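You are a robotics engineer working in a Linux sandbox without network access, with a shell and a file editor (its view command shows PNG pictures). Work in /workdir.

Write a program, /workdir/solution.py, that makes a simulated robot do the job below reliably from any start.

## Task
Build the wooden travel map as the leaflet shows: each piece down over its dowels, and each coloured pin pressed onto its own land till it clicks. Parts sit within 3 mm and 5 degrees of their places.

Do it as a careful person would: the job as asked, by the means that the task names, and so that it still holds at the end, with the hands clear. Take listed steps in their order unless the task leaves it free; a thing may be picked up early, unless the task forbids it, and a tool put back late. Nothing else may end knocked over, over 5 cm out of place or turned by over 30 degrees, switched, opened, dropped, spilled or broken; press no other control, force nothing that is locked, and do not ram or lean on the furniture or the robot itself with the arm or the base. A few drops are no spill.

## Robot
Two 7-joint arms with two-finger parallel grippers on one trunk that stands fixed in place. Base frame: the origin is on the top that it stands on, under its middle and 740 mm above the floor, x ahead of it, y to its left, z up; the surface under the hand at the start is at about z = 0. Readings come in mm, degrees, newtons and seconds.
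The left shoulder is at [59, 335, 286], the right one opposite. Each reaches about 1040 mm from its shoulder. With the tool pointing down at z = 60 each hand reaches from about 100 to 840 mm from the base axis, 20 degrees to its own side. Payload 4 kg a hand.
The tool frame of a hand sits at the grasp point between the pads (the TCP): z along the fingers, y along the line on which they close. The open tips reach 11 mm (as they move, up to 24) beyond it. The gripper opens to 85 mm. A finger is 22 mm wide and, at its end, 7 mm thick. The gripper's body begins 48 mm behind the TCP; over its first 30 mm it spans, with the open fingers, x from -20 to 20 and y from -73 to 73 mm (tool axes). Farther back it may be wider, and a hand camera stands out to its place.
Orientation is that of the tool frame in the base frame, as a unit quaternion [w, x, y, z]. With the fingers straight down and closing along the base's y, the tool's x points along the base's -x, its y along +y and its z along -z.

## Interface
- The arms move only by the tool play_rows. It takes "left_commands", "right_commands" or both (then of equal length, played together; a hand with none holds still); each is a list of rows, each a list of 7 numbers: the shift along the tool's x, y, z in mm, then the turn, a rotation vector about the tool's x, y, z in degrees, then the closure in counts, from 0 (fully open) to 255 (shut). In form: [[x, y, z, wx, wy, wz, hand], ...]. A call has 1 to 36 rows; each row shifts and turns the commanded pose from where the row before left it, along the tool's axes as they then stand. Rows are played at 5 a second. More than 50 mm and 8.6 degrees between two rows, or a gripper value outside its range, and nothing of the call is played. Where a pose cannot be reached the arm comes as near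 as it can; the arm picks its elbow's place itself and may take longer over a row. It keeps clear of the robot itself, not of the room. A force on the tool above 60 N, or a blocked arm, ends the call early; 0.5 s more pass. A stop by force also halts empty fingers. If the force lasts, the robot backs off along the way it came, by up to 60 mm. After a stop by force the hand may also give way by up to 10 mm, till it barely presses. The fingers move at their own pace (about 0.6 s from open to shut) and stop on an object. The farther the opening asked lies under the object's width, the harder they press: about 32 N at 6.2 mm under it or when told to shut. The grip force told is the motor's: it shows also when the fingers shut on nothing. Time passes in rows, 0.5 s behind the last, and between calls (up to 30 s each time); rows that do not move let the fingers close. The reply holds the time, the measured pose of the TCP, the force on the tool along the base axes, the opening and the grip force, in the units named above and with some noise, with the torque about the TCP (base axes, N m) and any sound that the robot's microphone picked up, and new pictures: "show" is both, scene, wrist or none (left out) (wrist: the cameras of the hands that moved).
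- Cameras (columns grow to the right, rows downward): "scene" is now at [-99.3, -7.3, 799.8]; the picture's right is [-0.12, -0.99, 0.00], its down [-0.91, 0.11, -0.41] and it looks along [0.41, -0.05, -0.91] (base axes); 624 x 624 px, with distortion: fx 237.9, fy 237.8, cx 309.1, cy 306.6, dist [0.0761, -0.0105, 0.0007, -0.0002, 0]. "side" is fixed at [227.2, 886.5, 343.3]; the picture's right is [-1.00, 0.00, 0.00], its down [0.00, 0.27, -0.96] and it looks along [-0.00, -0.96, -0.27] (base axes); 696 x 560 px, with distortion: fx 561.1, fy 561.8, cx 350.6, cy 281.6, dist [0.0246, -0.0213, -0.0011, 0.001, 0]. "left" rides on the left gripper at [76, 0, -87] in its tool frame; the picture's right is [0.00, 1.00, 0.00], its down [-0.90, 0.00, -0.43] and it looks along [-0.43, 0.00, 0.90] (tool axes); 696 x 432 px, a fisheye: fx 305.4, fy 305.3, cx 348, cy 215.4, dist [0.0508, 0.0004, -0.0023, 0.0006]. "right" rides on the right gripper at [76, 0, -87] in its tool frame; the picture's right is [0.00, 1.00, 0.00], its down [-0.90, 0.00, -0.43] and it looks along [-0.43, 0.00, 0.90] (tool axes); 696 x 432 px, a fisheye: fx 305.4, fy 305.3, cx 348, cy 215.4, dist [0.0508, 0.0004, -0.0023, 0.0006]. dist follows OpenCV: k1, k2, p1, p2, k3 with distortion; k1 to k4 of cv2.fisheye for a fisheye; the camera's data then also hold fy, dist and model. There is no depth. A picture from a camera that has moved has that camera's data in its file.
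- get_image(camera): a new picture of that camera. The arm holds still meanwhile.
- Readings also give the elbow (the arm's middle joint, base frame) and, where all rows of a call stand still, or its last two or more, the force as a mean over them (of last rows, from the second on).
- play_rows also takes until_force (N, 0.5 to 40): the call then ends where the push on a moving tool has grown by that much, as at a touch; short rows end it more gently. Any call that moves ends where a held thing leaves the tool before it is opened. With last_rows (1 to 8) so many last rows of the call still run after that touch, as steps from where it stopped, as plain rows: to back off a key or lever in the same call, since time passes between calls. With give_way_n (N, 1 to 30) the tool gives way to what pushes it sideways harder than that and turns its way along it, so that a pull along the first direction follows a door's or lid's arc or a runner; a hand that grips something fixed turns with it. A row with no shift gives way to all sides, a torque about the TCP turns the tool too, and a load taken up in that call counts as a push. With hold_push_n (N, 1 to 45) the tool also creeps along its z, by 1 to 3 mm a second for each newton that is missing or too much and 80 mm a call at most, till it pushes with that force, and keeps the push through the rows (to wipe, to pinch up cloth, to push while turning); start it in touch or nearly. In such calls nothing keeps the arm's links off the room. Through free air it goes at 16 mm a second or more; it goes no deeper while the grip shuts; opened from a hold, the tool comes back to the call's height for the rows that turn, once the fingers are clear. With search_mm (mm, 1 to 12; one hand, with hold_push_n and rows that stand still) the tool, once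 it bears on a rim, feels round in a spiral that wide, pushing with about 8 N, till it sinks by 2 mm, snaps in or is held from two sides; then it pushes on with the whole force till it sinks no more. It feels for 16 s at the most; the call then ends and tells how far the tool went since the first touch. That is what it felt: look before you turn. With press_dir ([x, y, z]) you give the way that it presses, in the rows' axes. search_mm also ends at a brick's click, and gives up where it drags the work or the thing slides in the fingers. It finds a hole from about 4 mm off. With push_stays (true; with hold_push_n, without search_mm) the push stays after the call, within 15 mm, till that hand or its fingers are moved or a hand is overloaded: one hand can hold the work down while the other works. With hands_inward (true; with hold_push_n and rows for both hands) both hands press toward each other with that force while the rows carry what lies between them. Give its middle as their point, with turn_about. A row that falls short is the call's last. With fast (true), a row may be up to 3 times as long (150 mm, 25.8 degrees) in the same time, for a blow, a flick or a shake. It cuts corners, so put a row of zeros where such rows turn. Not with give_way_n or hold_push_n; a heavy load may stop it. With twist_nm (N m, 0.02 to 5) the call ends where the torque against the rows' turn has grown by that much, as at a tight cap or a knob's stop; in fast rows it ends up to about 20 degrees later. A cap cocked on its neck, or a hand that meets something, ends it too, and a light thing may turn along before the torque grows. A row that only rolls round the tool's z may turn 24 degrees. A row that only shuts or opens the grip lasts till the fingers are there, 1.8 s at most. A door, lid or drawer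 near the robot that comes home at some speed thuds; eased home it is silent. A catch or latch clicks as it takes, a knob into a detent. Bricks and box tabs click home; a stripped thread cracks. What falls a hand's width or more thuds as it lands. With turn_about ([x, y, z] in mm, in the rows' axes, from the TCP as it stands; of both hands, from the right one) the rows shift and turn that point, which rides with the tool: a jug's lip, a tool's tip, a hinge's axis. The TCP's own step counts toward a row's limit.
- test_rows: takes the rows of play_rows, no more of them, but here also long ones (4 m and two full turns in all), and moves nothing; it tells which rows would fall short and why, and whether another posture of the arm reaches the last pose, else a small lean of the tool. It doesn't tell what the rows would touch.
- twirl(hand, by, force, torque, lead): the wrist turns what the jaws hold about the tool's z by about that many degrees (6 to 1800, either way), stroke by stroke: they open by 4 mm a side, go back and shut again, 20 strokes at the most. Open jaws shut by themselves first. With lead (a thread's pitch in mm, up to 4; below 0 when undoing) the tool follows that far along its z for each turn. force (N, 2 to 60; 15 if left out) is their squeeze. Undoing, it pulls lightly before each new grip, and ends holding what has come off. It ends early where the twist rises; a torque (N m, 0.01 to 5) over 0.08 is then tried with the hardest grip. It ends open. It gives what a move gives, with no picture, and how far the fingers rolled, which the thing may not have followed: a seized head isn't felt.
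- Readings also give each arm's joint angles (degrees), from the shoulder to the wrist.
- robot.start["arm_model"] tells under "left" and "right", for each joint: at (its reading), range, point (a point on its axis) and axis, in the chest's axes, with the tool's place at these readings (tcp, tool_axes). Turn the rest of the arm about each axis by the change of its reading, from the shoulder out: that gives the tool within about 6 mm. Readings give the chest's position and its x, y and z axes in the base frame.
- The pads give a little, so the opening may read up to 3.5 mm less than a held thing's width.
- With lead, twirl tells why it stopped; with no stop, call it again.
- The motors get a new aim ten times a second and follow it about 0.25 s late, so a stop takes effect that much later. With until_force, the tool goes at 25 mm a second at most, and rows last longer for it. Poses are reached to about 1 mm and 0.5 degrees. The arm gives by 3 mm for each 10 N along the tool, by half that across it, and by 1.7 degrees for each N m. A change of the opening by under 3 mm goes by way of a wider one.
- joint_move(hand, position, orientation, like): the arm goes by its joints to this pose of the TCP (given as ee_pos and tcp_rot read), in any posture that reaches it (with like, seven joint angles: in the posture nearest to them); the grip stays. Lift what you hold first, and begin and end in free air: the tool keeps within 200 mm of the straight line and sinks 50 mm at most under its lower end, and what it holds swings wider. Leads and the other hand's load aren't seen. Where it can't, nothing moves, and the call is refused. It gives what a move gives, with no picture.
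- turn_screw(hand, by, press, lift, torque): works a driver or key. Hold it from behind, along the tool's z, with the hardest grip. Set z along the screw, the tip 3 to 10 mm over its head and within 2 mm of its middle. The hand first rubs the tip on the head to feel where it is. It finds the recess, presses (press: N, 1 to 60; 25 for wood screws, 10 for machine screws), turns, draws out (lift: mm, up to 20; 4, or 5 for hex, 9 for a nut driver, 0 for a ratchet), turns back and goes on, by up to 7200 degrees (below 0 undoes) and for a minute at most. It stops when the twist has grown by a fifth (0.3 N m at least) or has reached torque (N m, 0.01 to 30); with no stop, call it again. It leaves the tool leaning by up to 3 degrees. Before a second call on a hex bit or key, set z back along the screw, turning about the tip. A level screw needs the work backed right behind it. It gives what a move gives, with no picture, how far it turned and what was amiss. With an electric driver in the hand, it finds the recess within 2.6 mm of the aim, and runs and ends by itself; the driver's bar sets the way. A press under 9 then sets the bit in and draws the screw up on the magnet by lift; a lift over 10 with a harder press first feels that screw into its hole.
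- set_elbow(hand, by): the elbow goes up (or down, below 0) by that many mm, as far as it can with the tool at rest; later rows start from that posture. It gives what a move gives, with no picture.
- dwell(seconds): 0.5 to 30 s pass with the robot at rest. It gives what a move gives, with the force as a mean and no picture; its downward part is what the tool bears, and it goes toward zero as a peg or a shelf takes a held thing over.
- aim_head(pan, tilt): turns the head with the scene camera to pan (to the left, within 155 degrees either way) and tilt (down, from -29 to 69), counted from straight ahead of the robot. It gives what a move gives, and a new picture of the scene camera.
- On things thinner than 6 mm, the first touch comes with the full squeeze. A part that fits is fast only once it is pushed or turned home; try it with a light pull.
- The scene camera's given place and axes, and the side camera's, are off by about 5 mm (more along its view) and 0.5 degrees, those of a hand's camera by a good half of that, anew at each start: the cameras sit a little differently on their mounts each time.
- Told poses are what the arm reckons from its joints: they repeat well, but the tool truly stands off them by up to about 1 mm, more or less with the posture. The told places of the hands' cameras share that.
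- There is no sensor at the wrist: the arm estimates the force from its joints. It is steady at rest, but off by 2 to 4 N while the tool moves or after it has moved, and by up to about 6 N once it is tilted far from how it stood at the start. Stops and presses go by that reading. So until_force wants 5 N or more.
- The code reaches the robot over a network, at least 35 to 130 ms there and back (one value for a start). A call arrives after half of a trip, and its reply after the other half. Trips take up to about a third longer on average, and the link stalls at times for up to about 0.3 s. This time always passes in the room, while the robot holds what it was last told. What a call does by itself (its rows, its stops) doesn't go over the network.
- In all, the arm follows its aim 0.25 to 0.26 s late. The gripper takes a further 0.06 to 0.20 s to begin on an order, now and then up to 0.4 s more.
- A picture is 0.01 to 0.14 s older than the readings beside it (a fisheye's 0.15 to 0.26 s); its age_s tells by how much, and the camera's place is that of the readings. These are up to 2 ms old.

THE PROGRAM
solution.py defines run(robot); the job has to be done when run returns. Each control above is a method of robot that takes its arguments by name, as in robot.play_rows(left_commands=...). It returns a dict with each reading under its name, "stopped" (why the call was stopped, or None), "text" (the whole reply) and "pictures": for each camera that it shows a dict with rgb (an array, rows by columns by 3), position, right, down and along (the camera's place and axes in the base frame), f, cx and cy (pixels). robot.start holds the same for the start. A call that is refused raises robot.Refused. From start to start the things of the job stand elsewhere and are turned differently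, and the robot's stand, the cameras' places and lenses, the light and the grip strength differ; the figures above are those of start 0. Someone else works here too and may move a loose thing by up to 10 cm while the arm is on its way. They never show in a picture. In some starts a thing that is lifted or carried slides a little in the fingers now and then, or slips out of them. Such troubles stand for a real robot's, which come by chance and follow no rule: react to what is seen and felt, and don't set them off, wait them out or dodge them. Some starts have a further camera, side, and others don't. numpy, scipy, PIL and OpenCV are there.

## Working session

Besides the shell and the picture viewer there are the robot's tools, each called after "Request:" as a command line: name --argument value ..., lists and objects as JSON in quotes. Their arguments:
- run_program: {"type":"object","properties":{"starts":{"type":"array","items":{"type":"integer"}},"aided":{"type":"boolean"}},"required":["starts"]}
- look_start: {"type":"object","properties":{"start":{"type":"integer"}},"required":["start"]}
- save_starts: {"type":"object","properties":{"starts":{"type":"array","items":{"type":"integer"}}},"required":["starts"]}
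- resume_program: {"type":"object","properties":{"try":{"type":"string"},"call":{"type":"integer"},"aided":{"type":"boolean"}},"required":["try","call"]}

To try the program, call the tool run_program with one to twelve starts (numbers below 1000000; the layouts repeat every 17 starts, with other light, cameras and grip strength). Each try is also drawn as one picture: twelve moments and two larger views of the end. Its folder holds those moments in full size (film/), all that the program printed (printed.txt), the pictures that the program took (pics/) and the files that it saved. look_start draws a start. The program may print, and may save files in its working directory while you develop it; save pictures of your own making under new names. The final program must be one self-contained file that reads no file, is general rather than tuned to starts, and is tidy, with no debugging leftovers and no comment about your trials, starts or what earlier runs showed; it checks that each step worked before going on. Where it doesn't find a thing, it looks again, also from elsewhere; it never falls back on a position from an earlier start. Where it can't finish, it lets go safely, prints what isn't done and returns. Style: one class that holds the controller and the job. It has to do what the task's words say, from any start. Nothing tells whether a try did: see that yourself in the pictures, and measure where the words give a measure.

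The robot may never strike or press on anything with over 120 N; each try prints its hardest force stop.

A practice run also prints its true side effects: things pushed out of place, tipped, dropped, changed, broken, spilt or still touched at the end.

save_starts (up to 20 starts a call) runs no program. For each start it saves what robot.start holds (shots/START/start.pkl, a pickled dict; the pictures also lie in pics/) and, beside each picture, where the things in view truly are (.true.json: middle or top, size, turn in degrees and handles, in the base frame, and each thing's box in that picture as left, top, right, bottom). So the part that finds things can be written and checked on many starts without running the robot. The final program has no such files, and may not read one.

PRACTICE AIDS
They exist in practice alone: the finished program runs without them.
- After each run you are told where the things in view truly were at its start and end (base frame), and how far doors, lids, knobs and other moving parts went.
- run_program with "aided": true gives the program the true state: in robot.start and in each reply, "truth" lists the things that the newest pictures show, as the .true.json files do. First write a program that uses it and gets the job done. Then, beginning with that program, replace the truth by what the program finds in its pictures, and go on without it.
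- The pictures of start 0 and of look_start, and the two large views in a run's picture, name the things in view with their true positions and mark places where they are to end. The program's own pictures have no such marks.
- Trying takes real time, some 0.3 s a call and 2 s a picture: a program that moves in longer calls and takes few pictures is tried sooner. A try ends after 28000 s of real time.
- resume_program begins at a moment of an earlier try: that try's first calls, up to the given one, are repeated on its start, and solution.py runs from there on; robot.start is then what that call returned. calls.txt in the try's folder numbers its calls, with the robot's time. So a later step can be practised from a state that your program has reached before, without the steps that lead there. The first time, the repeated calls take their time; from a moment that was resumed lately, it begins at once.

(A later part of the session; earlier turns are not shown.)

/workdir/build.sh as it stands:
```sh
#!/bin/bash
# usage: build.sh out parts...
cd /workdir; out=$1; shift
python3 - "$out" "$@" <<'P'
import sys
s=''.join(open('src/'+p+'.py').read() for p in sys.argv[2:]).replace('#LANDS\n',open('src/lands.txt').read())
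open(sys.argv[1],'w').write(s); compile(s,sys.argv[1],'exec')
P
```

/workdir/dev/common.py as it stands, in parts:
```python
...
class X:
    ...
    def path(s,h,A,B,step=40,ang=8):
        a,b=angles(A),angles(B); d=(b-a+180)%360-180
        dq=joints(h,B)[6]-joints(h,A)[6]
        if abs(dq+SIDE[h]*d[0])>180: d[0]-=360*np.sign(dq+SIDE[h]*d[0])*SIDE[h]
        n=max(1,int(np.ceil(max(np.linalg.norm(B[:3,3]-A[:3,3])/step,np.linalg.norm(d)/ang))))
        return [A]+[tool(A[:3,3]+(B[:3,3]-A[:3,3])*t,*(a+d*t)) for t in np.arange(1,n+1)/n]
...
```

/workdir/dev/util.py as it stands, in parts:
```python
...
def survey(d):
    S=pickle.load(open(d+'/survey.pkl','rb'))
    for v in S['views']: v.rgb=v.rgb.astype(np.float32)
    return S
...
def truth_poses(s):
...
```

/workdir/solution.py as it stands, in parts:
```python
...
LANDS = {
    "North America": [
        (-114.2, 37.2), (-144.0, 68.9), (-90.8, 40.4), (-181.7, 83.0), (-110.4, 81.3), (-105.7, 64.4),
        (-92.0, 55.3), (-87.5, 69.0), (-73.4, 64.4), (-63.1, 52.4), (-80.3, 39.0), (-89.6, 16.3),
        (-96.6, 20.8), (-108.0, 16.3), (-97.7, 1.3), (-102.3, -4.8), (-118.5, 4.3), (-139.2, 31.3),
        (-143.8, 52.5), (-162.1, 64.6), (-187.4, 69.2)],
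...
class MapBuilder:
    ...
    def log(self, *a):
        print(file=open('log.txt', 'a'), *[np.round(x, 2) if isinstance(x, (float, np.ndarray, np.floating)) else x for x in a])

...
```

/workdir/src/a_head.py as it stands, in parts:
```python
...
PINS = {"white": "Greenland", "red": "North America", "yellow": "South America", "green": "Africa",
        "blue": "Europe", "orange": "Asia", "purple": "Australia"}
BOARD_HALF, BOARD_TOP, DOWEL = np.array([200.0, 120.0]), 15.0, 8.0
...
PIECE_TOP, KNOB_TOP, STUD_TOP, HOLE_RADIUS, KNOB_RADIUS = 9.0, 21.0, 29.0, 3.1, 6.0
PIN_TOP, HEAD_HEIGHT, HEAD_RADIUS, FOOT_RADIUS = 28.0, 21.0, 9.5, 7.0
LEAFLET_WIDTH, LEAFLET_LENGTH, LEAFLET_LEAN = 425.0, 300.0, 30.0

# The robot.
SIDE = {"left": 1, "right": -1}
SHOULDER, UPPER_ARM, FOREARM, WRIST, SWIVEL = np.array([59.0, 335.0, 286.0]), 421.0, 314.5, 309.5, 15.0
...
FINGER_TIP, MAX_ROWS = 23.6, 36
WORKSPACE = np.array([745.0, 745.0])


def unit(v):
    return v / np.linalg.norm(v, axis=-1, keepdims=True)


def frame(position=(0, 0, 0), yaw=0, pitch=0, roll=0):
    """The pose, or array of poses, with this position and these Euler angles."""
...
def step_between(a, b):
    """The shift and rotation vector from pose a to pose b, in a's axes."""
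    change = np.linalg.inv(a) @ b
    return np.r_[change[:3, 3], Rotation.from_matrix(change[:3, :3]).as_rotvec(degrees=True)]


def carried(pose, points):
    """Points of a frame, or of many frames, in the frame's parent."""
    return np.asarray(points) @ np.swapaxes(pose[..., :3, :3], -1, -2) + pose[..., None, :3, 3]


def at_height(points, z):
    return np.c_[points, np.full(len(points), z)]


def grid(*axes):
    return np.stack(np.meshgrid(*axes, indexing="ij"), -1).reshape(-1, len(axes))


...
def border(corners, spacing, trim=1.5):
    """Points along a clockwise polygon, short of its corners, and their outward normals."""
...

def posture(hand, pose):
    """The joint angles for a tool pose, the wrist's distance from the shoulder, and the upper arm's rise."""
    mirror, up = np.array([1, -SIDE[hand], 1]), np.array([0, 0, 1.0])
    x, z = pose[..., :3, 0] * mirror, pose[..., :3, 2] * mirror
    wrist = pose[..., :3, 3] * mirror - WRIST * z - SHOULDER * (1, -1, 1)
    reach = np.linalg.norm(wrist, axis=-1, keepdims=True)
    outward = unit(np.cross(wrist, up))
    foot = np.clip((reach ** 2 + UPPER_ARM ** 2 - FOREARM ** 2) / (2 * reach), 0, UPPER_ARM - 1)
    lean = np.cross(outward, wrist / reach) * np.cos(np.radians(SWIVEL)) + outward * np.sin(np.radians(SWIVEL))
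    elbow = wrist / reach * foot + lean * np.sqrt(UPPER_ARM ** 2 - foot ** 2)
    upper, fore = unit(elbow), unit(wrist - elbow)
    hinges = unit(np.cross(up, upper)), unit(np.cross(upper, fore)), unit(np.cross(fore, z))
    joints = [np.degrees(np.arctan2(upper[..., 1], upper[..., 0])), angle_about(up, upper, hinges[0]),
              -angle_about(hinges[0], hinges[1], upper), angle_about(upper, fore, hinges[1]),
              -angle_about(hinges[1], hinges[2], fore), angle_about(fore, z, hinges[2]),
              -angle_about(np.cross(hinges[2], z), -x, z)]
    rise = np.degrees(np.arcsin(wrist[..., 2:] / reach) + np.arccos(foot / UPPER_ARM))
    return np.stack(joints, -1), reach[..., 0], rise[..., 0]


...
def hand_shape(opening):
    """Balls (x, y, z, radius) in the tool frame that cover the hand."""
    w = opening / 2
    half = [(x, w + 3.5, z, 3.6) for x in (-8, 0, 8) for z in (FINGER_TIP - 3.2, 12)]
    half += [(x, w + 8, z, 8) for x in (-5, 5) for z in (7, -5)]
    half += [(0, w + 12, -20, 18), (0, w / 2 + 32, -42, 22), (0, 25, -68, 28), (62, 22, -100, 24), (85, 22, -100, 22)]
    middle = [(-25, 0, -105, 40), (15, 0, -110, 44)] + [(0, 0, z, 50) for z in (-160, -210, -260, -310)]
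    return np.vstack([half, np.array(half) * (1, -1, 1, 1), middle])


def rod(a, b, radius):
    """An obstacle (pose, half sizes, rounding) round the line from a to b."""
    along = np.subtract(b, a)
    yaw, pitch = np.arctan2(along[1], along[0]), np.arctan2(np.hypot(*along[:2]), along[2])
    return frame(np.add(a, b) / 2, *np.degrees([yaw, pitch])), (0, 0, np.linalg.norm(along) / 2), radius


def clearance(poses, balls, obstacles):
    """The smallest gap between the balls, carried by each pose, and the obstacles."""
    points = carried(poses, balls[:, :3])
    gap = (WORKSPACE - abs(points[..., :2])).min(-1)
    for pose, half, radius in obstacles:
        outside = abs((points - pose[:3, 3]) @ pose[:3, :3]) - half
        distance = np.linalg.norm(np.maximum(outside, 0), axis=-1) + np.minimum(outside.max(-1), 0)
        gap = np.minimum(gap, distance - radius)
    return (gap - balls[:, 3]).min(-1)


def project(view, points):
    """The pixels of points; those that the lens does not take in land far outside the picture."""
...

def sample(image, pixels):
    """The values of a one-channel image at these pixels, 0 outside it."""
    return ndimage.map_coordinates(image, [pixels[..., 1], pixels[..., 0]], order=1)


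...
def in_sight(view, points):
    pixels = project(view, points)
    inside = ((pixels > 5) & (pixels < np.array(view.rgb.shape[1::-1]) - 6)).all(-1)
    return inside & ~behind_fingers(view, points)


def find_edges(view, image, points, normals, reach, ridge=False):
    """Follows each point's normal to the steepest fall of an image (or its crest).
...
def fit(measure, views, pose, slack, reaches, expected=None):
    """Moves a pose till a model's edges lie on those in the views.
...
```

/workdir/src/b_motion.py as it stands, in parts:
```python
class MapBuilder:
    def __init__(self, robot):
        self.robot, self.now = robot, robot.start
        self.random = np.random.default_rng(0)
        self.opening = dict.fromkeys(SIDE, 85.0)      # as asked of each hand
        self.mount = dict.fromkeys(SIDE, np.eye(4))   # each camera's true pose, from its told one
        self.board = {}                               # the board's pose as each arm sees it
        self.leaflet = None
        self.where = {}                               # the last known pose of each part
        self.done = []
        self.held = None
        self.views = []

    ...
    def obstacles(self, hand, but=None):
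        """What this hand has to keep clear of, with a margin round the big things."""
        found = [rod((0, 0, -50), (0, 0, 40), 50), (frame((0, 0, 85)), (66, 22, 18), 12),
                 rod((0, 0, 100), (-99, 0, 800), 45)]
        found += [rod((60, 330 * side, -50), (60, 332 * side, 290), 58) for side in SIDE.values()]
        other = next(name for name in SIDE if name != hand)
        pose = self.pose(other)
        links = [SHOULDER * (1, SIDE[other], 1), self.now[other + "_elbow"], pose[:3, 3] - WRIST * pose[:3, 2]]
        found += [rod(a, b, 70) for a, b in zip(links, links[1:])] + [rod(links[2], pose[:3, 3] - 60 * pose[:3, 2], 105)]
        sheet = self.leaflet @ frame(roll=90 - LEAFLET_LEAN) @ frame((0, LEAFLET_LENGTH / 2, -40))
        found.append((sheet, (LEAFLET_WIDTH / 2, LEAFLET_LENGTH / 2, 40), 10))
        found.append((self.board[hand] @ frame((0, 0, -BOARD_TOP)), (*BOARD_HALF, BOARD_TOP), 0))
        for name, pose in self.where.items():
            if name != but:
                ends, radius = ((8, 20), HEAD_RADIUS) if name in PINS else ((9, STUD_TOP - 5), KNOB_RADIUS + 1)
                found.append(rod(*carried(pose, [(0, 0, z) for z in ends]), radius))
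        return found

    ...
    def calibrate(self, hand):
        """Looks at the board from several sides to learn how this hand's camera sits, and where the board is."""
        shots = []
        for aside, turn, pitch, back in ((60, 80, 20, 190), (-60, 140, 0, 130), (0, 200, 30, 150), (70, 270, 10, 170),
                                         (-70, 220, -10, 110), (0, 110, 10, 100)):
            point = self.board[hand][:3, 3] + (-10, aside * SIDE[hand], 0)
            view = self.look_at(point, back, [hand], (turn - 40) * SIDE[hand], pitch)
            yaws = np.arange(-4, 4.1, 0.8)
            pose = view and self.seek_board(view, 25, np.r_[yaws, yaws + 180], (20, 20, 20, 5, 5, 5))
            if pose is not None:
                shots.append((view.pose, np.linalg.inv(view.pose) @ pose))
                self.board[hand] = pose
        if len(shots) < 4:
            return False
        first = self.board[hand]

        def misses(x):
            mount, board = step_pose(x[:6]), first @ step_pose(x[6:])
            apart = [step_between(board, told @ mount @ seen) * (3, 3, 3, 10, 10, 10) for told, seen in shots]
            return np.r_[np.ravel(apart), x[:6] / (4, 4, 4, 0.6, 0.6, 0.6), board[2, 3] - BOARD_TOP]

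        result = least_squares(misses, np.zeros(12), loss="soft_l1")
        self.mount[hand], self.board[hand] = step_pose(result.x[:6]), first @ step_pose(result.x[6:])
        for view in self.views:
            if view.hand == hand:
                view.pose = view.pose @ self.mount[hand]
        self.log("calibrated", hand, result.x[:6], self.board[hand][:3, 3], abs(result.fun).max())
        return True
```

View /workdir/tmp/m.png

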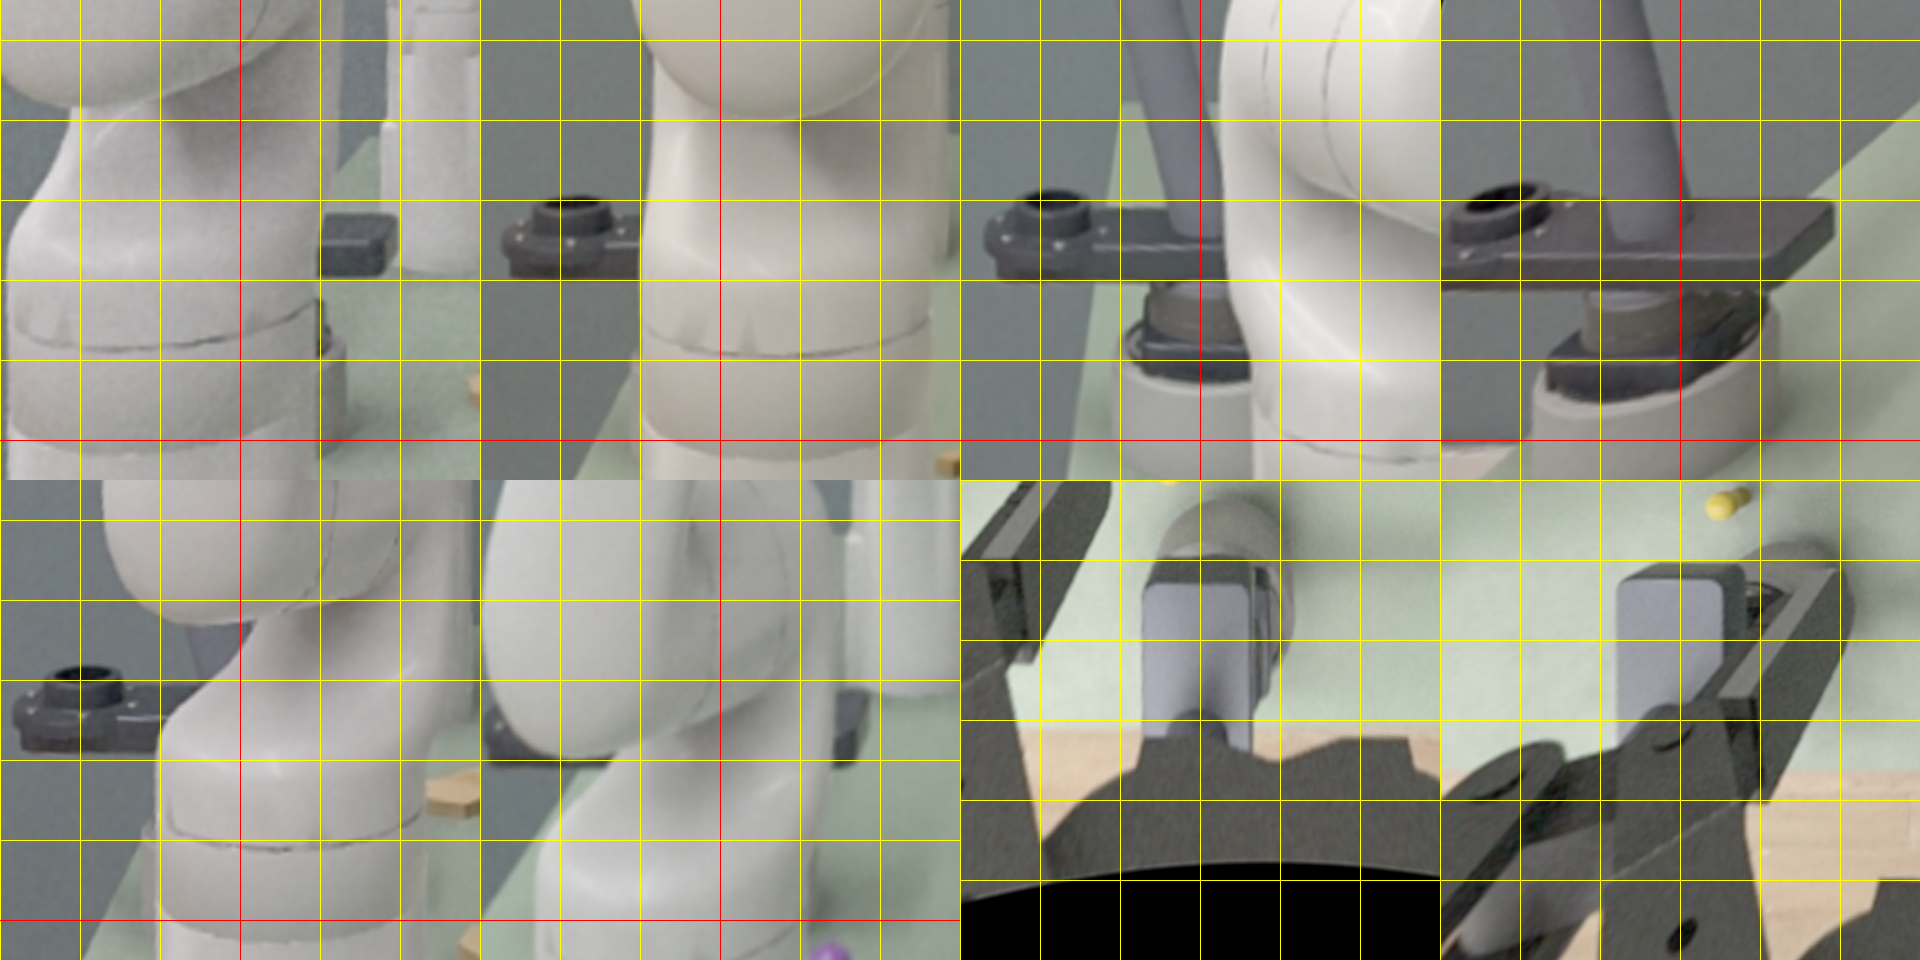

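```bash
cd /workdir; python3 - <<'E'
s=open('src/a_head.py').read()
s=s.replace('''LEAFLET_WIDTH, LEAFLET''','''# A pin's profile: radius, height, and the angle by which its surface faces up.
PIN_PROFILE = np.array([(6.7, 0, -90), (7, 0.3, 0), (7, 10, 0), (7.3, 13, -14), (8.1, 15.3, -21), (9, 17.5, -15),
                        (9.5, 21, 0), (9, 24, 23), (7.2, 26.4, 53), (4, 27.7, 78), (0, 28, 90)])
LEAFLET_WIDTH, LEAFLET''',1)
s=s.replace('''
# The robot.''','''# Colours as (log red/green, log blue/green) under white light; with each, the share of it that still counts.
HUES = {"red": (1.08, -0.06, 0.5), "yellow": (0.13, -1.19, 0.5), "green": (-0.75, -0.54, 0.5),
        "blue": (-0.47, 0.66, 0.5), "orange": (0.58, -0.82, 0.62), "purple": (0.61, 0.93, 0.5),
        "knob": (0.28, -1.1, 0.45)}
BOARD_HUE = np.array([-0.295, 0.12])

# The robot.''',1)
s=s.replace('''    half += [(0, w + 12, -20, 18), (0, w / 2 + 32, -42, 22), (0, 25, -68, 28), (62, 22, -100, 24), (85, 22, -100, 22)]
    middle = [(-25, 0, -105, 40), (15, 0, -110, 44)] + [(0, 0, z, 50) for z in (-160, -210, -260, -310)]''','''    half += [(0, w + 10, -20, 19), (0, w / 2 + 32, -42, 22), (0, w / 3 + 36, -66, 24), (62, 26, -150, 27)]
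    middle = [(0, 0, -72, 30), (-28, 0, -100, 36), (5, 0, -112, 44), (56, 0, -108, 16), (85, 0, -99, 22)]
    middle += [(0, 0, z, 50) for z in (-160, -210, -260, -310)]''')
s=s.replace('''    for pose, half, radius in obstacles:
        outside =''','''    low, high = points.reshape(-1, 3).min(0), points.reshape(-1, 3).max(0)
    for pose, half, radius in obstacles:
        if np.linalg.norm(pose[:3, 3] - pose[:3, 3].clip(low, high)) > np.linalg.norm(half) + radius + 80:
            continue
        outside =''')
s=s.replace('''def posture(hand''','''def piece_rim(name, spacing):
    """Points and outward normals round the top face of a piece and its holes. Its frame lies under the knob."""
    knob, *others = np.array(LANDS[name])
    points, normals = border(np.array(others[2:]) - knob, spacing)
    ring = frame(yaw=np.arange(0, 360, 20 * spacing))[:, :2, 0]
    points = np.vstack([points, *(hole - knob + HOLE_RADIUS * ring for hole in others[:2])])
    return at_height(points, PIECE_TOP), at_height(np.vstack([normals, -ring, -ring]), 0)


def pin_surface():
    """Points and normals all over a pin. Its frame lies under its foot."""
    lengths = np.r_[0, np.cumsum(np.linalg.norm(np.diff(PIN_PROFILE, axis=0) / (1.2, 1.2, 6), axis=1))]
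    rings = np.array([np.interp(np.arange(lengths[-1]), lengths, column) for column in PIN_PROFILE.T])
    radius, z, slope = np.repeat(rings, 60, axis=1)
    outward = np.tile(frame(yaw=np.arange(0, 360, 6))[:, :2, 0], (rings.shape[1], 1))
    slope = np.radians(slope)
    return np.c_[outward * radius[:, None], z], np.c_[outward * np.cos(slope)[:, None], np.sin(slope)]


def posture(hand''',1)
s=s.replace('''def sample(image''','''def rays(view, pixels):
    """The directions in which a hand's camera sees these pixels."""
    flat = cv2.fisheye.undistortPoints(((pixels - view.centre) / view.focal)[None], np.eye(3), np.array(view.dist))[0]
    return unit(at_height(flat, 1)) @ view.pose[:3, :3].T


def sample(image''',1)
open('src/a_head.py','w').write(s)
s=open('src/b_motion.py').read()
s=s.replace('''[rod((0, 0, -50), (0, 0, 40), 50), (frame((0, 0, 85)), (66, 22, 18), 12),
                 rod((0, 0, 100), (-99, 0, 800), 45)]''','''[rod((0, 0, -50), (0, 0, 20), 59), (frame((-20, 0, 97)), (88, 24, 9), 8),
                 rod((-14, 0, 108), (-140, 0, 800), 40)]''')
s=s.replace('''        self.board = {}    ''','''        self.cast = {}                                # each camera's colour cast
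        self.table_hue = {}
        self.bare = np.zeros(len(TABLE), bool)        # where the bare table has been seen
        self.board = {}    ''')
s=s.replace('''        self.log("calibrated"''','''        self.balance(hand, [view for view in self.views if view.hand == hand])
        self.log("calibrated"''')
s+='''
    def balance(self, hand, views):
        """Takes a camera's colour cast from the board's blue, and the table's colour from round the board."""
        self.cast[hand] = np.zeros(2)
        cells = grid(*[np.arange(-half - 65, half + 70, 10) for half in BOARD_HALF])
        depth, cells = (BOARD_HALF - abs(cells)).min(1), carried(self.board[hand], at_height(cells, 0))
        board, table = (np.median(np.vstack([self.hues_at(view, part)[0] for view in views]), axis=0)
                        for part in (cells[depth > 10], cells[depth < -20]))
        self.cast[hand] = board - BOARD_HUE
        self.table_hue[hand] = table - self.cast[hand]
'''
open('src/b_motion.py','w').write(s)
s=open('src/a_head.py').read()
s=s.replace('''WORKSPACE = np.array([745.0, 745.0])''','''WORKSPACE = np.array([745.0, 745.0])
TABLE_X, TABLE_Y = np.arange(0, 741, 5), np.arange(-700, 701, 5)
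TABLE = np.stack(np.meshgrid(TABLE_X, TABLE_Y, 0, indexing="ij"), -1).reshape(-1, 3)''')
open('src/a_head.py','w').write(s)
E
cat > src/c_parts.py <<'E'

    # ---- The parts ----

    def hues(self, view):
        logs = np.log(view.rgb + 5)
        return logs[..., ::2] - logs[..., 1:2] - np.float32(self.cast[view.hand])

    def hues_at(self, view, points):
        """The colours at those of the points that are in sight, and which these are."""
        seen = in_sight(view, points)
        columns, rows = np.rint(project(view, points[seen])).astype(int).T
        return self.hues(view)[rows, columns], seen

    def image(self, view, name):
        """An image in which a part, or any knob, stands out from all round it."""
        key = "wood" if name in LANDS else name
        if key not in view.images:
            red, green, blue = np.moveaxis(view.rgb, -1, 0)
            if key == "wood":
                image = (red / np.exp(self.cast[view.hand][0]) - 0.5 * green) / np.median(green[:200]) * 2
            elif key == "white":
                around = cv2.medianBlur(blue.astype(np.uint8), 71) + 5.0
                tinge = np.linalg.norm(self.hues(view), axis=-1)
                image = np.clip(np.log((blue + 5) / around) / 0.35 - 6 * np.maximum(tinge - 0.05, 0), -1, 1)
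            else:
                a, b, least = HUES[key]
                along, off = np.moveaxis(self.hues(view) @ np.array([[a, -b], [b, a]]) / np.hypot(a, b), -1, 0)
                image = np.minimum(along / np.hypot(a, b), 1) - 2 * np.maximum(abs(off) - 0.08, 0)
                image = np.maximum(image, 0) + 0.5 - least
            view.images[key] = image.astype(np.float32)
        return view.images[key]

    def spots(self, views, name):
        """Points on the table at which two views or more show a blob like this pin, or like a knob."""
        radius = 7.0 if name == "knob" else 10.5
        eyes, directions = [], []
        for view in views:
            mask = cv2.morphologyEx(np.uint8(self.image(view, name) > 0.5), cv2.MORPH_CLOSE, np.ones((3, 3)))
            count, _, stats, middles = cv2.connectedComponentsWithStats(mask)
            for ray, (_, _, width, height, area) in zip(rays(view, middles)[1:], stats[1:]):
                distance = (view.pose[2, 3] - 20) / max(-ray[2], 1e-3)
                size = radius * view.focal[0] / distance
                if ray[2] < -0.45 and 0.6 < area / size ** 2 < 7 and max(width, height) < 4.5 * size:
                    eyes.append(view.pose[:3, 3])
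                    directions.append(ray)
        eyes, directions = np.reshape(eyes, (-1, 3)), np.reshape(directions, (-1, 3))
        heights = np.arange(6, 70, 2)[:, None]
        points = (eyes + directions * ((heights - eyes[:, 2]) / directions[:, 2])[..., None]).reshape(-1, 3)
        points = points[(abs(points[:, :2] - (330, 0)) < (450, 760)).all(1)]
        votes = np.exp(-(np.cross(points[:, None] - eyes, directions) ** 2).sum(-1) / 30)
        found = []
        while votes.size and votes.sum(1).max() > 1.4:
            best = votes.sum(1).argmax()
            found.append(points[best])
            votes[:, votes[best] > 0.1] = 0
        return found

    def resemblance(self, view, name, poses):
        """How well each of many poses of a part agrees with a view, from 0 to 1."""
        image = self.image(view, name)
        if name in PINS:
            points = (self.pin[0][::41] - (0, 0, 14)) * 0.85 + (0, 0, 14)
            return np.clip(sample(image, project(view, carried(poses, points))) / 0.7, 0, 1).mean(-1)
        points, normals = piece_rim(name, 7)
        inside, outside = (sample(image, project(view, carried(poses, points + way * normals))) for way in (-2.5, 2.5))
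        return np.clip((inside - outside) / (abs(inside) + 0.3) * 2.5, -0.3, 1).mean(-1)

    def fit_part(self, name, views, pose, slack, reaches=(6, 3, 2), expected=None):
        """A part's pose fitted to its edges, and the share of them that each view shows where they belong."""
        def measure(view, pose, reach):
            eye = carried(np.linalg.inv(pose), [view.pose[:3, 3]])[0]
            points, normals = self.pin if name in PINS else piece_rim(name, 1.5)
            toward = unit(eye - points)
            if name in PINS:
                clear = np.linalg.norm(np.cross((0, 0, HEAD_HEIGHT) - points, toward), axis=1) > HEAD_RADIUS + 0.3
                seen = (abs((normals * toward).sum(1)) < 0.055) & (clear | (points[:, 2] > 15) | (eye[2] < 40))
            else:
                seen = toward[:, 2] > 0.4
            seen[seen] = in_sight(view, carried(pose, points[seen]))
            pixels, across, strength = find_edges(view, self.image(view, name), carried(pose, points[seen]),
                                                  normals[seen] @ pose[:3, :3].T, reach)
            return points[seen], pixels - across * EDGE_BIAS[name in PINS], across, strength > 0.05

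        pose, counts = fit(measure, views, pose, slack, reaches, expected)
        return pose, counts[:, 0] / np.maximum(counts[:, 1], 30)

    def guesses(self, name, spot, askew):
        """Poses that would put a pin's middle, or a piece's knob, at a spot."""
        if name in PINS:
            turns = grid(np.arange(0, 360, 15), (60, 83, 105)) if askew else np.zeros((1, 2))
            return frame(spot, *turns.T) @ frame((0, 0, -16))
        leans = grid(np.arange(0, 360, 45), (10, 22)) if askew else np.zeros((1, 2))
        leans = frame(spot, *leans.T) @ frame(yaw=-leans[:, 0])
        return (leans[:, None] @ frame((0, 0, -17), np.arange(0, 360, 4))).reshape(-1, 4, 4)

    def locate(self, name, views, spots=None):
        """Finds a part in views from several places and notes its pose. Tells whether it did."""
        spots = self.spots(views, name if name in PINS else "knob") if spots is None else spots
        best = (0.6, None)
        for askew in (False, True):
            ranked = []
            for spot in spots[:3] if name in PINS else spots:
                near = [view for view in views if in_sight(view, spot[None])[0]]
                near = sorted(near, key=lambda view: np.linalg.norm(view.pose[:3, 3] - spot))[:4]
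                if len(near) > 1:
                    poses = self.guesses(name, spot, askew)
                    scores = np.sort([self.resemblance(view, name, poses) for view in near], axis=0)[-2:].mean(0)
                    ranked += [(scores[i], poses[i], near) for i in np.argsort(-scores)[:1 + askew]]
            for _, guess, near in sorted(ranked, key=lambda entry: -entry[0])[:3]:
                lean = 10 if askew else 0.05
                pose, shares = self.fit_part(name, near, guess, (5, 5, 5, lean, lean, 10), (6, 4, 3, 2))
                score = np.sort(shares)[-3:].dot((0.2, 0.4, 0.4)[-len(shares):]) / (1 if len(shares) > 2 else 0.8)
                self.log("  try", name, askew, _, shares, pose[:3, 3], pose[2, 2])
                if score - 0.05 * askew > best[0] and (name in LANDS or askew == (pose[2, 2] < 0.85)):
                    best = (score, pose)
                if best[0] > 0.8 and name in LANDS:
                    break
            if best[0] > 0.8 and name in LANDS:
                break
        if best[1] is not None:
            self.where[name] = best[1]
        self.log("locate", name, best[0], best[1] is not None and best[1][:3, 3])
        return best[1] is not None
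E
sed -i 's/^BOARD_HUE = .*/&\nEDGE_BIAS = {False: 0.0, True: 0.0}/' src/a_head.py
sed -i 's/^        self.views = \[\]/&\n        self.pin = pin_surface()/' src/b_motion.py
./build.sh solution.py a_head b_motion c_parts t_survey
cat > dev/det.py <<'E'
import sys; sys.path.insert(0,'/workdir/dev')
from util import *
from solution import *
def setup(d):
    S=survey(d); m=MapBuilder(SimpleNamespace(start=None)); m.board=S['board']; m.leaflet=S['leaflet']
    for h in SIDE: m.balance(h,[v for v in S['views'] if v.hand==h][:6])
    return m,S
if __name__=='__main__':
  for d in sorted(glob.glob('/workdir/runs/00[67]_*'+(sys.argv[1] if len(sys.argv)>1 else ''))):
    s=int(d.split('start')[1]); m,S=setup(d); T=truth_poses(s); L=[]; m.log=lambda *a:L.append(a); t=time.time()
    sp=m.spots(S['views'],'knob'); print(d,len(sp),m.table_hue)
    for n in [*LANDS,*PINS]:
        L.clear(); ok=m.locate(n,S['views'],sp if n in LANDS else None)
        if ok:
            e=step_between(T[n],m.where[n]); 
            if T[n][2,2]<.5: e=np.r_[carried(m.where[n],[(0,0,14)])[0]-carried(T[n],[(0,0,14)])[0],m.where[n][:3,2]]
            print('%-14s'%n,round(L[-1][2],2),e.round(1),' | '.join('%d %.2f %s'%(a[2],a[3],a[4]) for a in L[:-1][:(1 if n in LANDS else 2)]))
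        else: print(n,'MISSING',L)
    print(time.time()-t)
E
python3 dev/det.py
```

```text
/workdir/runs/006_start12 19 {'left': array([-0.15, -0.09]), 'right': array([-0.14, -0.1 ])}
North America MISSING [('  try', 'North America', False, np.float32(0.8436204), array([0.15, 0.11, 0.19, 0.15]), array([ 391.14, -242.32,  -14.21]), np.float64(0.9999999956039781)), ('  try', 'North America', False, np.float32(0.2887954), array([0.11, 0.12, 0.15, 0.13]), array([587.  ,  97.18,  27.16]), np.float64(0.9999999995327585)), ('  try', 'North America', False, np.float32(0.22894153), array([0.09, 0.18, 0.09, 0.24]), array([ 598.12, -117.26,    6.45]), np.float64(0.9999999986349486)), ('  try', 'North America', True, np.float32(0.62807727), array([0.11, 0.11, 0.1 , 0.13]), array([ 388.37, -246.23,   -8.57]), np.float64(0.971114103764908)), ('  try', 'North America', True, np.float32(0.6123599), array([0.1 , 0.15, 0.16, 0.19]), array([ 396.02, -236.19,   -2.74]), np.float64(0.9586723955218344)), ('  try', 'North America', True, np.float32(0.31122023), array([0., 0., 0., 0.]), array([ 582.31, -102.83,   18.24]), np.float64(0.9271838545667875)), ('locate', 'North America', 0.6, False)]
Greenland MISSING [('  try', 'Greenland', False, np.float32(0.97060347), array([0.15, 0.15, 0.07, 0.31]), array([ 132.43, -213.33,   -7.8 ]), np.float64(0.9999999990725825)), ('  try', 'Greenland', False, np.float32(0.45242232), array([0.18, 0.24, 0.24, 0.21]), array([ 357.  , -359.14,   -0.17]), np.float64(0.9999999999501011)), ('  try', 'Greenland', False, np.float32(0.41098958), array([0.26, 0.04, 0.19, 0.15]), array([230.44, 233.37,  -8.93]), np.float64(0.9999999994035613)), ('  try', 'Greenland', True, np.float32(0.8885766), array([0.25, 0.3 , 0.  , 0.  ]), array([ 122.25, -210.38,   -3.23]), np.float64(0.8945960691431609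)), ('  try', 'Greenland', True, np.float32(0.88034797), array([0.22, 0.35, 0.  , 0.  ]), array([ 123.2 , -210.17,   -6.68]), np.float64(0.8517461448959763)), ('  try', 'Greenland', True, np.float32(0.5078195), array([0.11, 0.22, 0.23, 0.18]), array([ 353.7 , -354.32,   -2.89]), np.float64(0.8496356412641236)), ('locate', 'Greenland', 0.6, False)]
Europe MISSING [('  try', 'Europe', False, np.float32(0.9762711), array([0.2 , 0.  , 0.2 , 0.15]), array([225.  , 237.08, -12.53]), np.float64(0.9999999968930825)), ('  try', 'Europe', False, np.float32(0.35319674), array([0.1 , 0.24, 0.22, 0.2 ]), array([ 396.44, -227.42,   -3.25]), np.float64(0.999999997491704)), ('  try', 'Europe', False, np.float32(0.35100037), array([0.09, 0.05, 0.08, 0.09]), array([ 355.57, -357.31,   -2.67]), np.float64(0.9999999999994172)), ('  try', 'Europe', True, np.float32(0.95466757), array([0.37, 0.06, 0.27, 0.14]), array([234.39, 238.87,  -6.1 ]), np.float64(0.9580898301193104)), ('  try', 'Europe', True, np.float32(0.91126513), array([0.16, 0.04, 0.13, 0.12]), array([226.85, 239.26, -11.57]), np.float64(0.9236264658876956)), ('  try', 'Europe', True, np.float32(0.3936332), array([0.05, 0.15, 0.22, 0.24]), array([ 354.58, -359.45,   -7.62]), np.float64(0.9798570490908449)), ('locate', 'Europe', 0.6, False)]
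Asia MISSING [('  try', 'Asia', False, np.float32(0.91811967), array([0.31, 0.  , 0.01, 0.16]), array([486.69, 386.38,   0.8 ]), np.float64(0.9999999766094928)), ('  try', 'Asia', False, np.float32(0.2520707), array([0.06, 0.15, 0.12, 0.16]), array([592.01,  97.27,  24.85]), np.float64(0.9999999998134386)), ('  try', 'Asia', False, np.float32(0.17894393), array([0.06, 0.06, 0.05, 0.07]), array([ 388.87, -232.85,   -2.46]), np.float64(0.9999999978030931)), ('  try', 'Asia', True, np.float32(0.6711074), array([0.27, 0.05, 0.04, 0.25]), array([491.75, 396.78,  -5.58]), np.float64(0.9846924507221488)), ('  try', 'Asia', True, np.float32(0.64337313), array([0.17, 0.02, 0.05, 0.14]), array([488.16, 392.22,   0.7 ]), np.float64(0.9573486063592063)), ('  try', 'Asia', True, np.float32(0.2918113), array([0.08, 0.1 , 0.09, 0.1 ]), array([593.45,  98.1 ,  31.88]), np.float64(0.9683144227708156)), ('locate', 'Asia', 0.6, False)]
Africa MISSING [('  try', 'Africa', False, np.float32(0.9215207), array([0.01, 0.33, 0.54, 0.38]), array([141.27, 469.94, -10.13]), np.float64(0.9999999991804616)), ('  try', 'Africa', False, np.float32(0.29479158), array([0.14, 0.1 , 0.09, 0.1 ]), array([ 398.49, -238.65,    0.61]), np.float64(0.9999999981822772)), ('  try', 'Africa', False, np.float32(0.2516112), array([0.25, 0.28, 0.15, 0.14]), array([575.52, -91.46,  32.51]), np.float64(0.999999995519579)), ('  try', 'Africa', True, np.float32(0.746776), array([0.01, 0.29, 0.26, 0.15]), array([146.03, 467.49,  -5.37]), np.float64(0.966425668272425)), ('  try', 'Africa', True, np.float32(0.7330166), array([0.02, 0.33, 0.51, 0.43]), array([141.65, 470.27, -10.32]), np.float64(0.9997125593646821)), ('  try', 'Africa', True, np.float32(0.371929), array([0.05, 0.09, 0.1 , 0.1 ]), array([ 390.53, -237.86,   -2.76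]), np.float64(0.9983858968967925)), ('locate', 'Africa', 0.6, False)]
South America MISSING [('  try', 'South America', False, np.float32(0.93784815), array([0.1 , 0.12, 0.12, 0.15]), array([ 263.07, -411.87,   -1.48]), np.float64(0.9999999977533711)), ('  try', 'South America', False, np.float32(0.37524503), array([0.1 , 0.  , 0.1 , 0.06]), array([227.74, 236.5 ,  -8.69]), np.float64(0.9999999986426262)), ('  try', 'South America', False, np.float32(0.30164206), array([0.13, 0.18, 0.14, 0.34]), array([ 600.  , -115.49,    6.2 ]), np.float64(0.9999999977854944)), ('  try', 'South America', True, np.float32(0.88803965), array([0.05, 0.15, 0.13, 0.16]), array([ 252.78, -415.57,   -8.2 ]), np.float64(0.9611575637391315)), ('  try', 'South America', True, np.float32(0.8835863), array([0.08, 0.15, 0.08, 0.25]), array([ 248.86, -411.79,  -12.66]), np.float64(0.9166038641518686)), ('  try', 'South America', True, np.float32(0.41461307), array([0.14, 0.11, 0.14, 0.06]), array([221.54, 245.17,  -9.93]), np.float64(0.8671143599185588)), ('locate', 'South America', 0.6, False)]
Australia MISSING [('  try', 'Australia', False, np.float32(0.9606077), array([0.11, 0.19, 0.16, 0.39]), array([ 350.1 , -358.9 ,  -13.62]), np.float64(0.9999999989541313)), ('  try', 'Australia', False, np.float32(0.46702325), array([0.2 , 0.23, 0.09, 0.38]), array([ 136.65, -213.59,   -2.81]), np.float64(0.9999999999717809)), ('  try', 'Australia', False, np.float32(0.41863245), array([0.17, 0.11, 0.13, 0.13]), array([224.  , 239.9 ,  -1.91]), np.float64(0.9999999998920617)), ('  try', 'Australia', True, np.float32(0.9495578), array([0.15, 0.13, 0.23, 0.16]), array([ 353.64, -364.92,   -4.67]), np.float64(0.9074753335062962)), ('  try', 'Australia', True, np.float32(0.93657756), array([0.07, 0.13, 0.16, 0.17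]), array([ 350.63, -367.1 ,   -1.04]), np.float64(0.9457164901362164)), ('  try', 'Australia', True, np.float32(0.49532914), array([0.15, 0.13, 0.16, 0.3 ]), array([ 126.49, -208.12,   -5.57]), np.float64(0.8502719202364315)), ('locate', 'Australia', 0.6, False)]
compass rose MISSING [('  try', 'compass rose', False, np.float32(0.29848635), array([0.09, 0.17, 0.13, 0.17]), array([ 594.17, -108.55,   14.17]), np.float64(0.9999999994710753)), ('  try', 'compass rose', False, np.float32(0.29240012), array([0.13, 0.16, 0.2 , 0.18]), array([ 350.75, -354.45,   -0.74]), np.float64(0.9999999999548119)), ('  try', 'compass rose', False, np.float32(0.24555093), array([0.14, 0.06, 0.1 , 0.18]), array([579.29,  98.46,  35.27]), np.float64(0.9999999992556168)), ('  try', 'compass rose', True, np.float32(0.34230626), array([0.19, 0.25, 0.15, 0.21]), array([ 592.71, -113.49,   18.93]), np.float64(0.8944497604547843)), ('  try', 'compass rose', True, np.float32(0.3381968), array([0.14, 0.16, 0.17, 0.17]), array([ 599.43, -112.25,    6.86]), np.float64(0.9521827224496427)), ('  try', 'compass rose', True, np.float32(0.33176264), array([0.14, 0.12, 0.15, 0.16]), array([586.23, 100.09,  25.34]), np.float64(0.9611762633461607)), ('locate', 'compass rose', 0.6, False)]
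white MISSING [('  try', 'white', False, np.float32(0.7459502), array([0.07, 0.2 , 0.  , 0.14]), array([106.02, 184.74,   1.  ]), np.float64(0.9999999999848646)), ('  try', 'white', False, np.float32(0.17813551), array([0.1 , 0.32, 0.26, 0.17]), array([764.99, 213.5 ,  22.67]), np.float64(0.9999999999692681)), ('  try', 'white', False, np.float32(0.0), array([0.25, 0.16, 0.06, 0.13]), array([252.  , 106.43,  41.74]), np.float64(0.9999999990126974)), ('  try', 'white', True, np.float32(0.6465906), array([0.29, 0.09, 0.09, 0.23]), array([ 99.96, 178.13,  20.55]), np.float64(0.31659654923471436)), ('  try', 'white', True, np.float32(0.6381726), array([0.23, 0.27, 0.18, 0.14]), array([ 96.4 , 187.06,  19.02]), np.float64(0.3459829822581684)), ('  try', 'white', True, np.float32(0.31640422), array([0.28, 0.32, 0.4 , 0.27]), array([749.9 , 227.52,  42.66]), np.float64(-0.18835315199377017)), ('locate', 'white', 0.6, False)]
red MISSING [('  try', 'red', False, np.float32(0.97752655), array([0.17, 0.18, 0.07, 0.11]), array([ 270.98, -180.09,    0.53]), np.float64(0.9999999989272992)), ('  try', 'red', False, np.float32(0.06570414), array([0., 0., 0., 0.]), array([604.28, 119.14,  48.  ]), np.float64(1.0)), ('  try', 'red', True, np.float32(0.8579118), array([0.01, 0.13, 0.05, 0.24]), array([ 261.4 , -179.11,    3.29]), np.float64(0.8083617552141682)), ('  try', 'red', True, np.float32(0.8409279), array([0.06, 0.11, 0.01, 0.23]), array([ 264.33, -190.07,    7.68]), np.float64(0.5948495895743287)), ('  try', 'red', True, np.float32(0.163219), array([0., 0., 0., 0.]), array([588.82, 119.14,  68.14]), np.float64(-0.25881904510252074)), ('locate', 'red', 0.6, False)]
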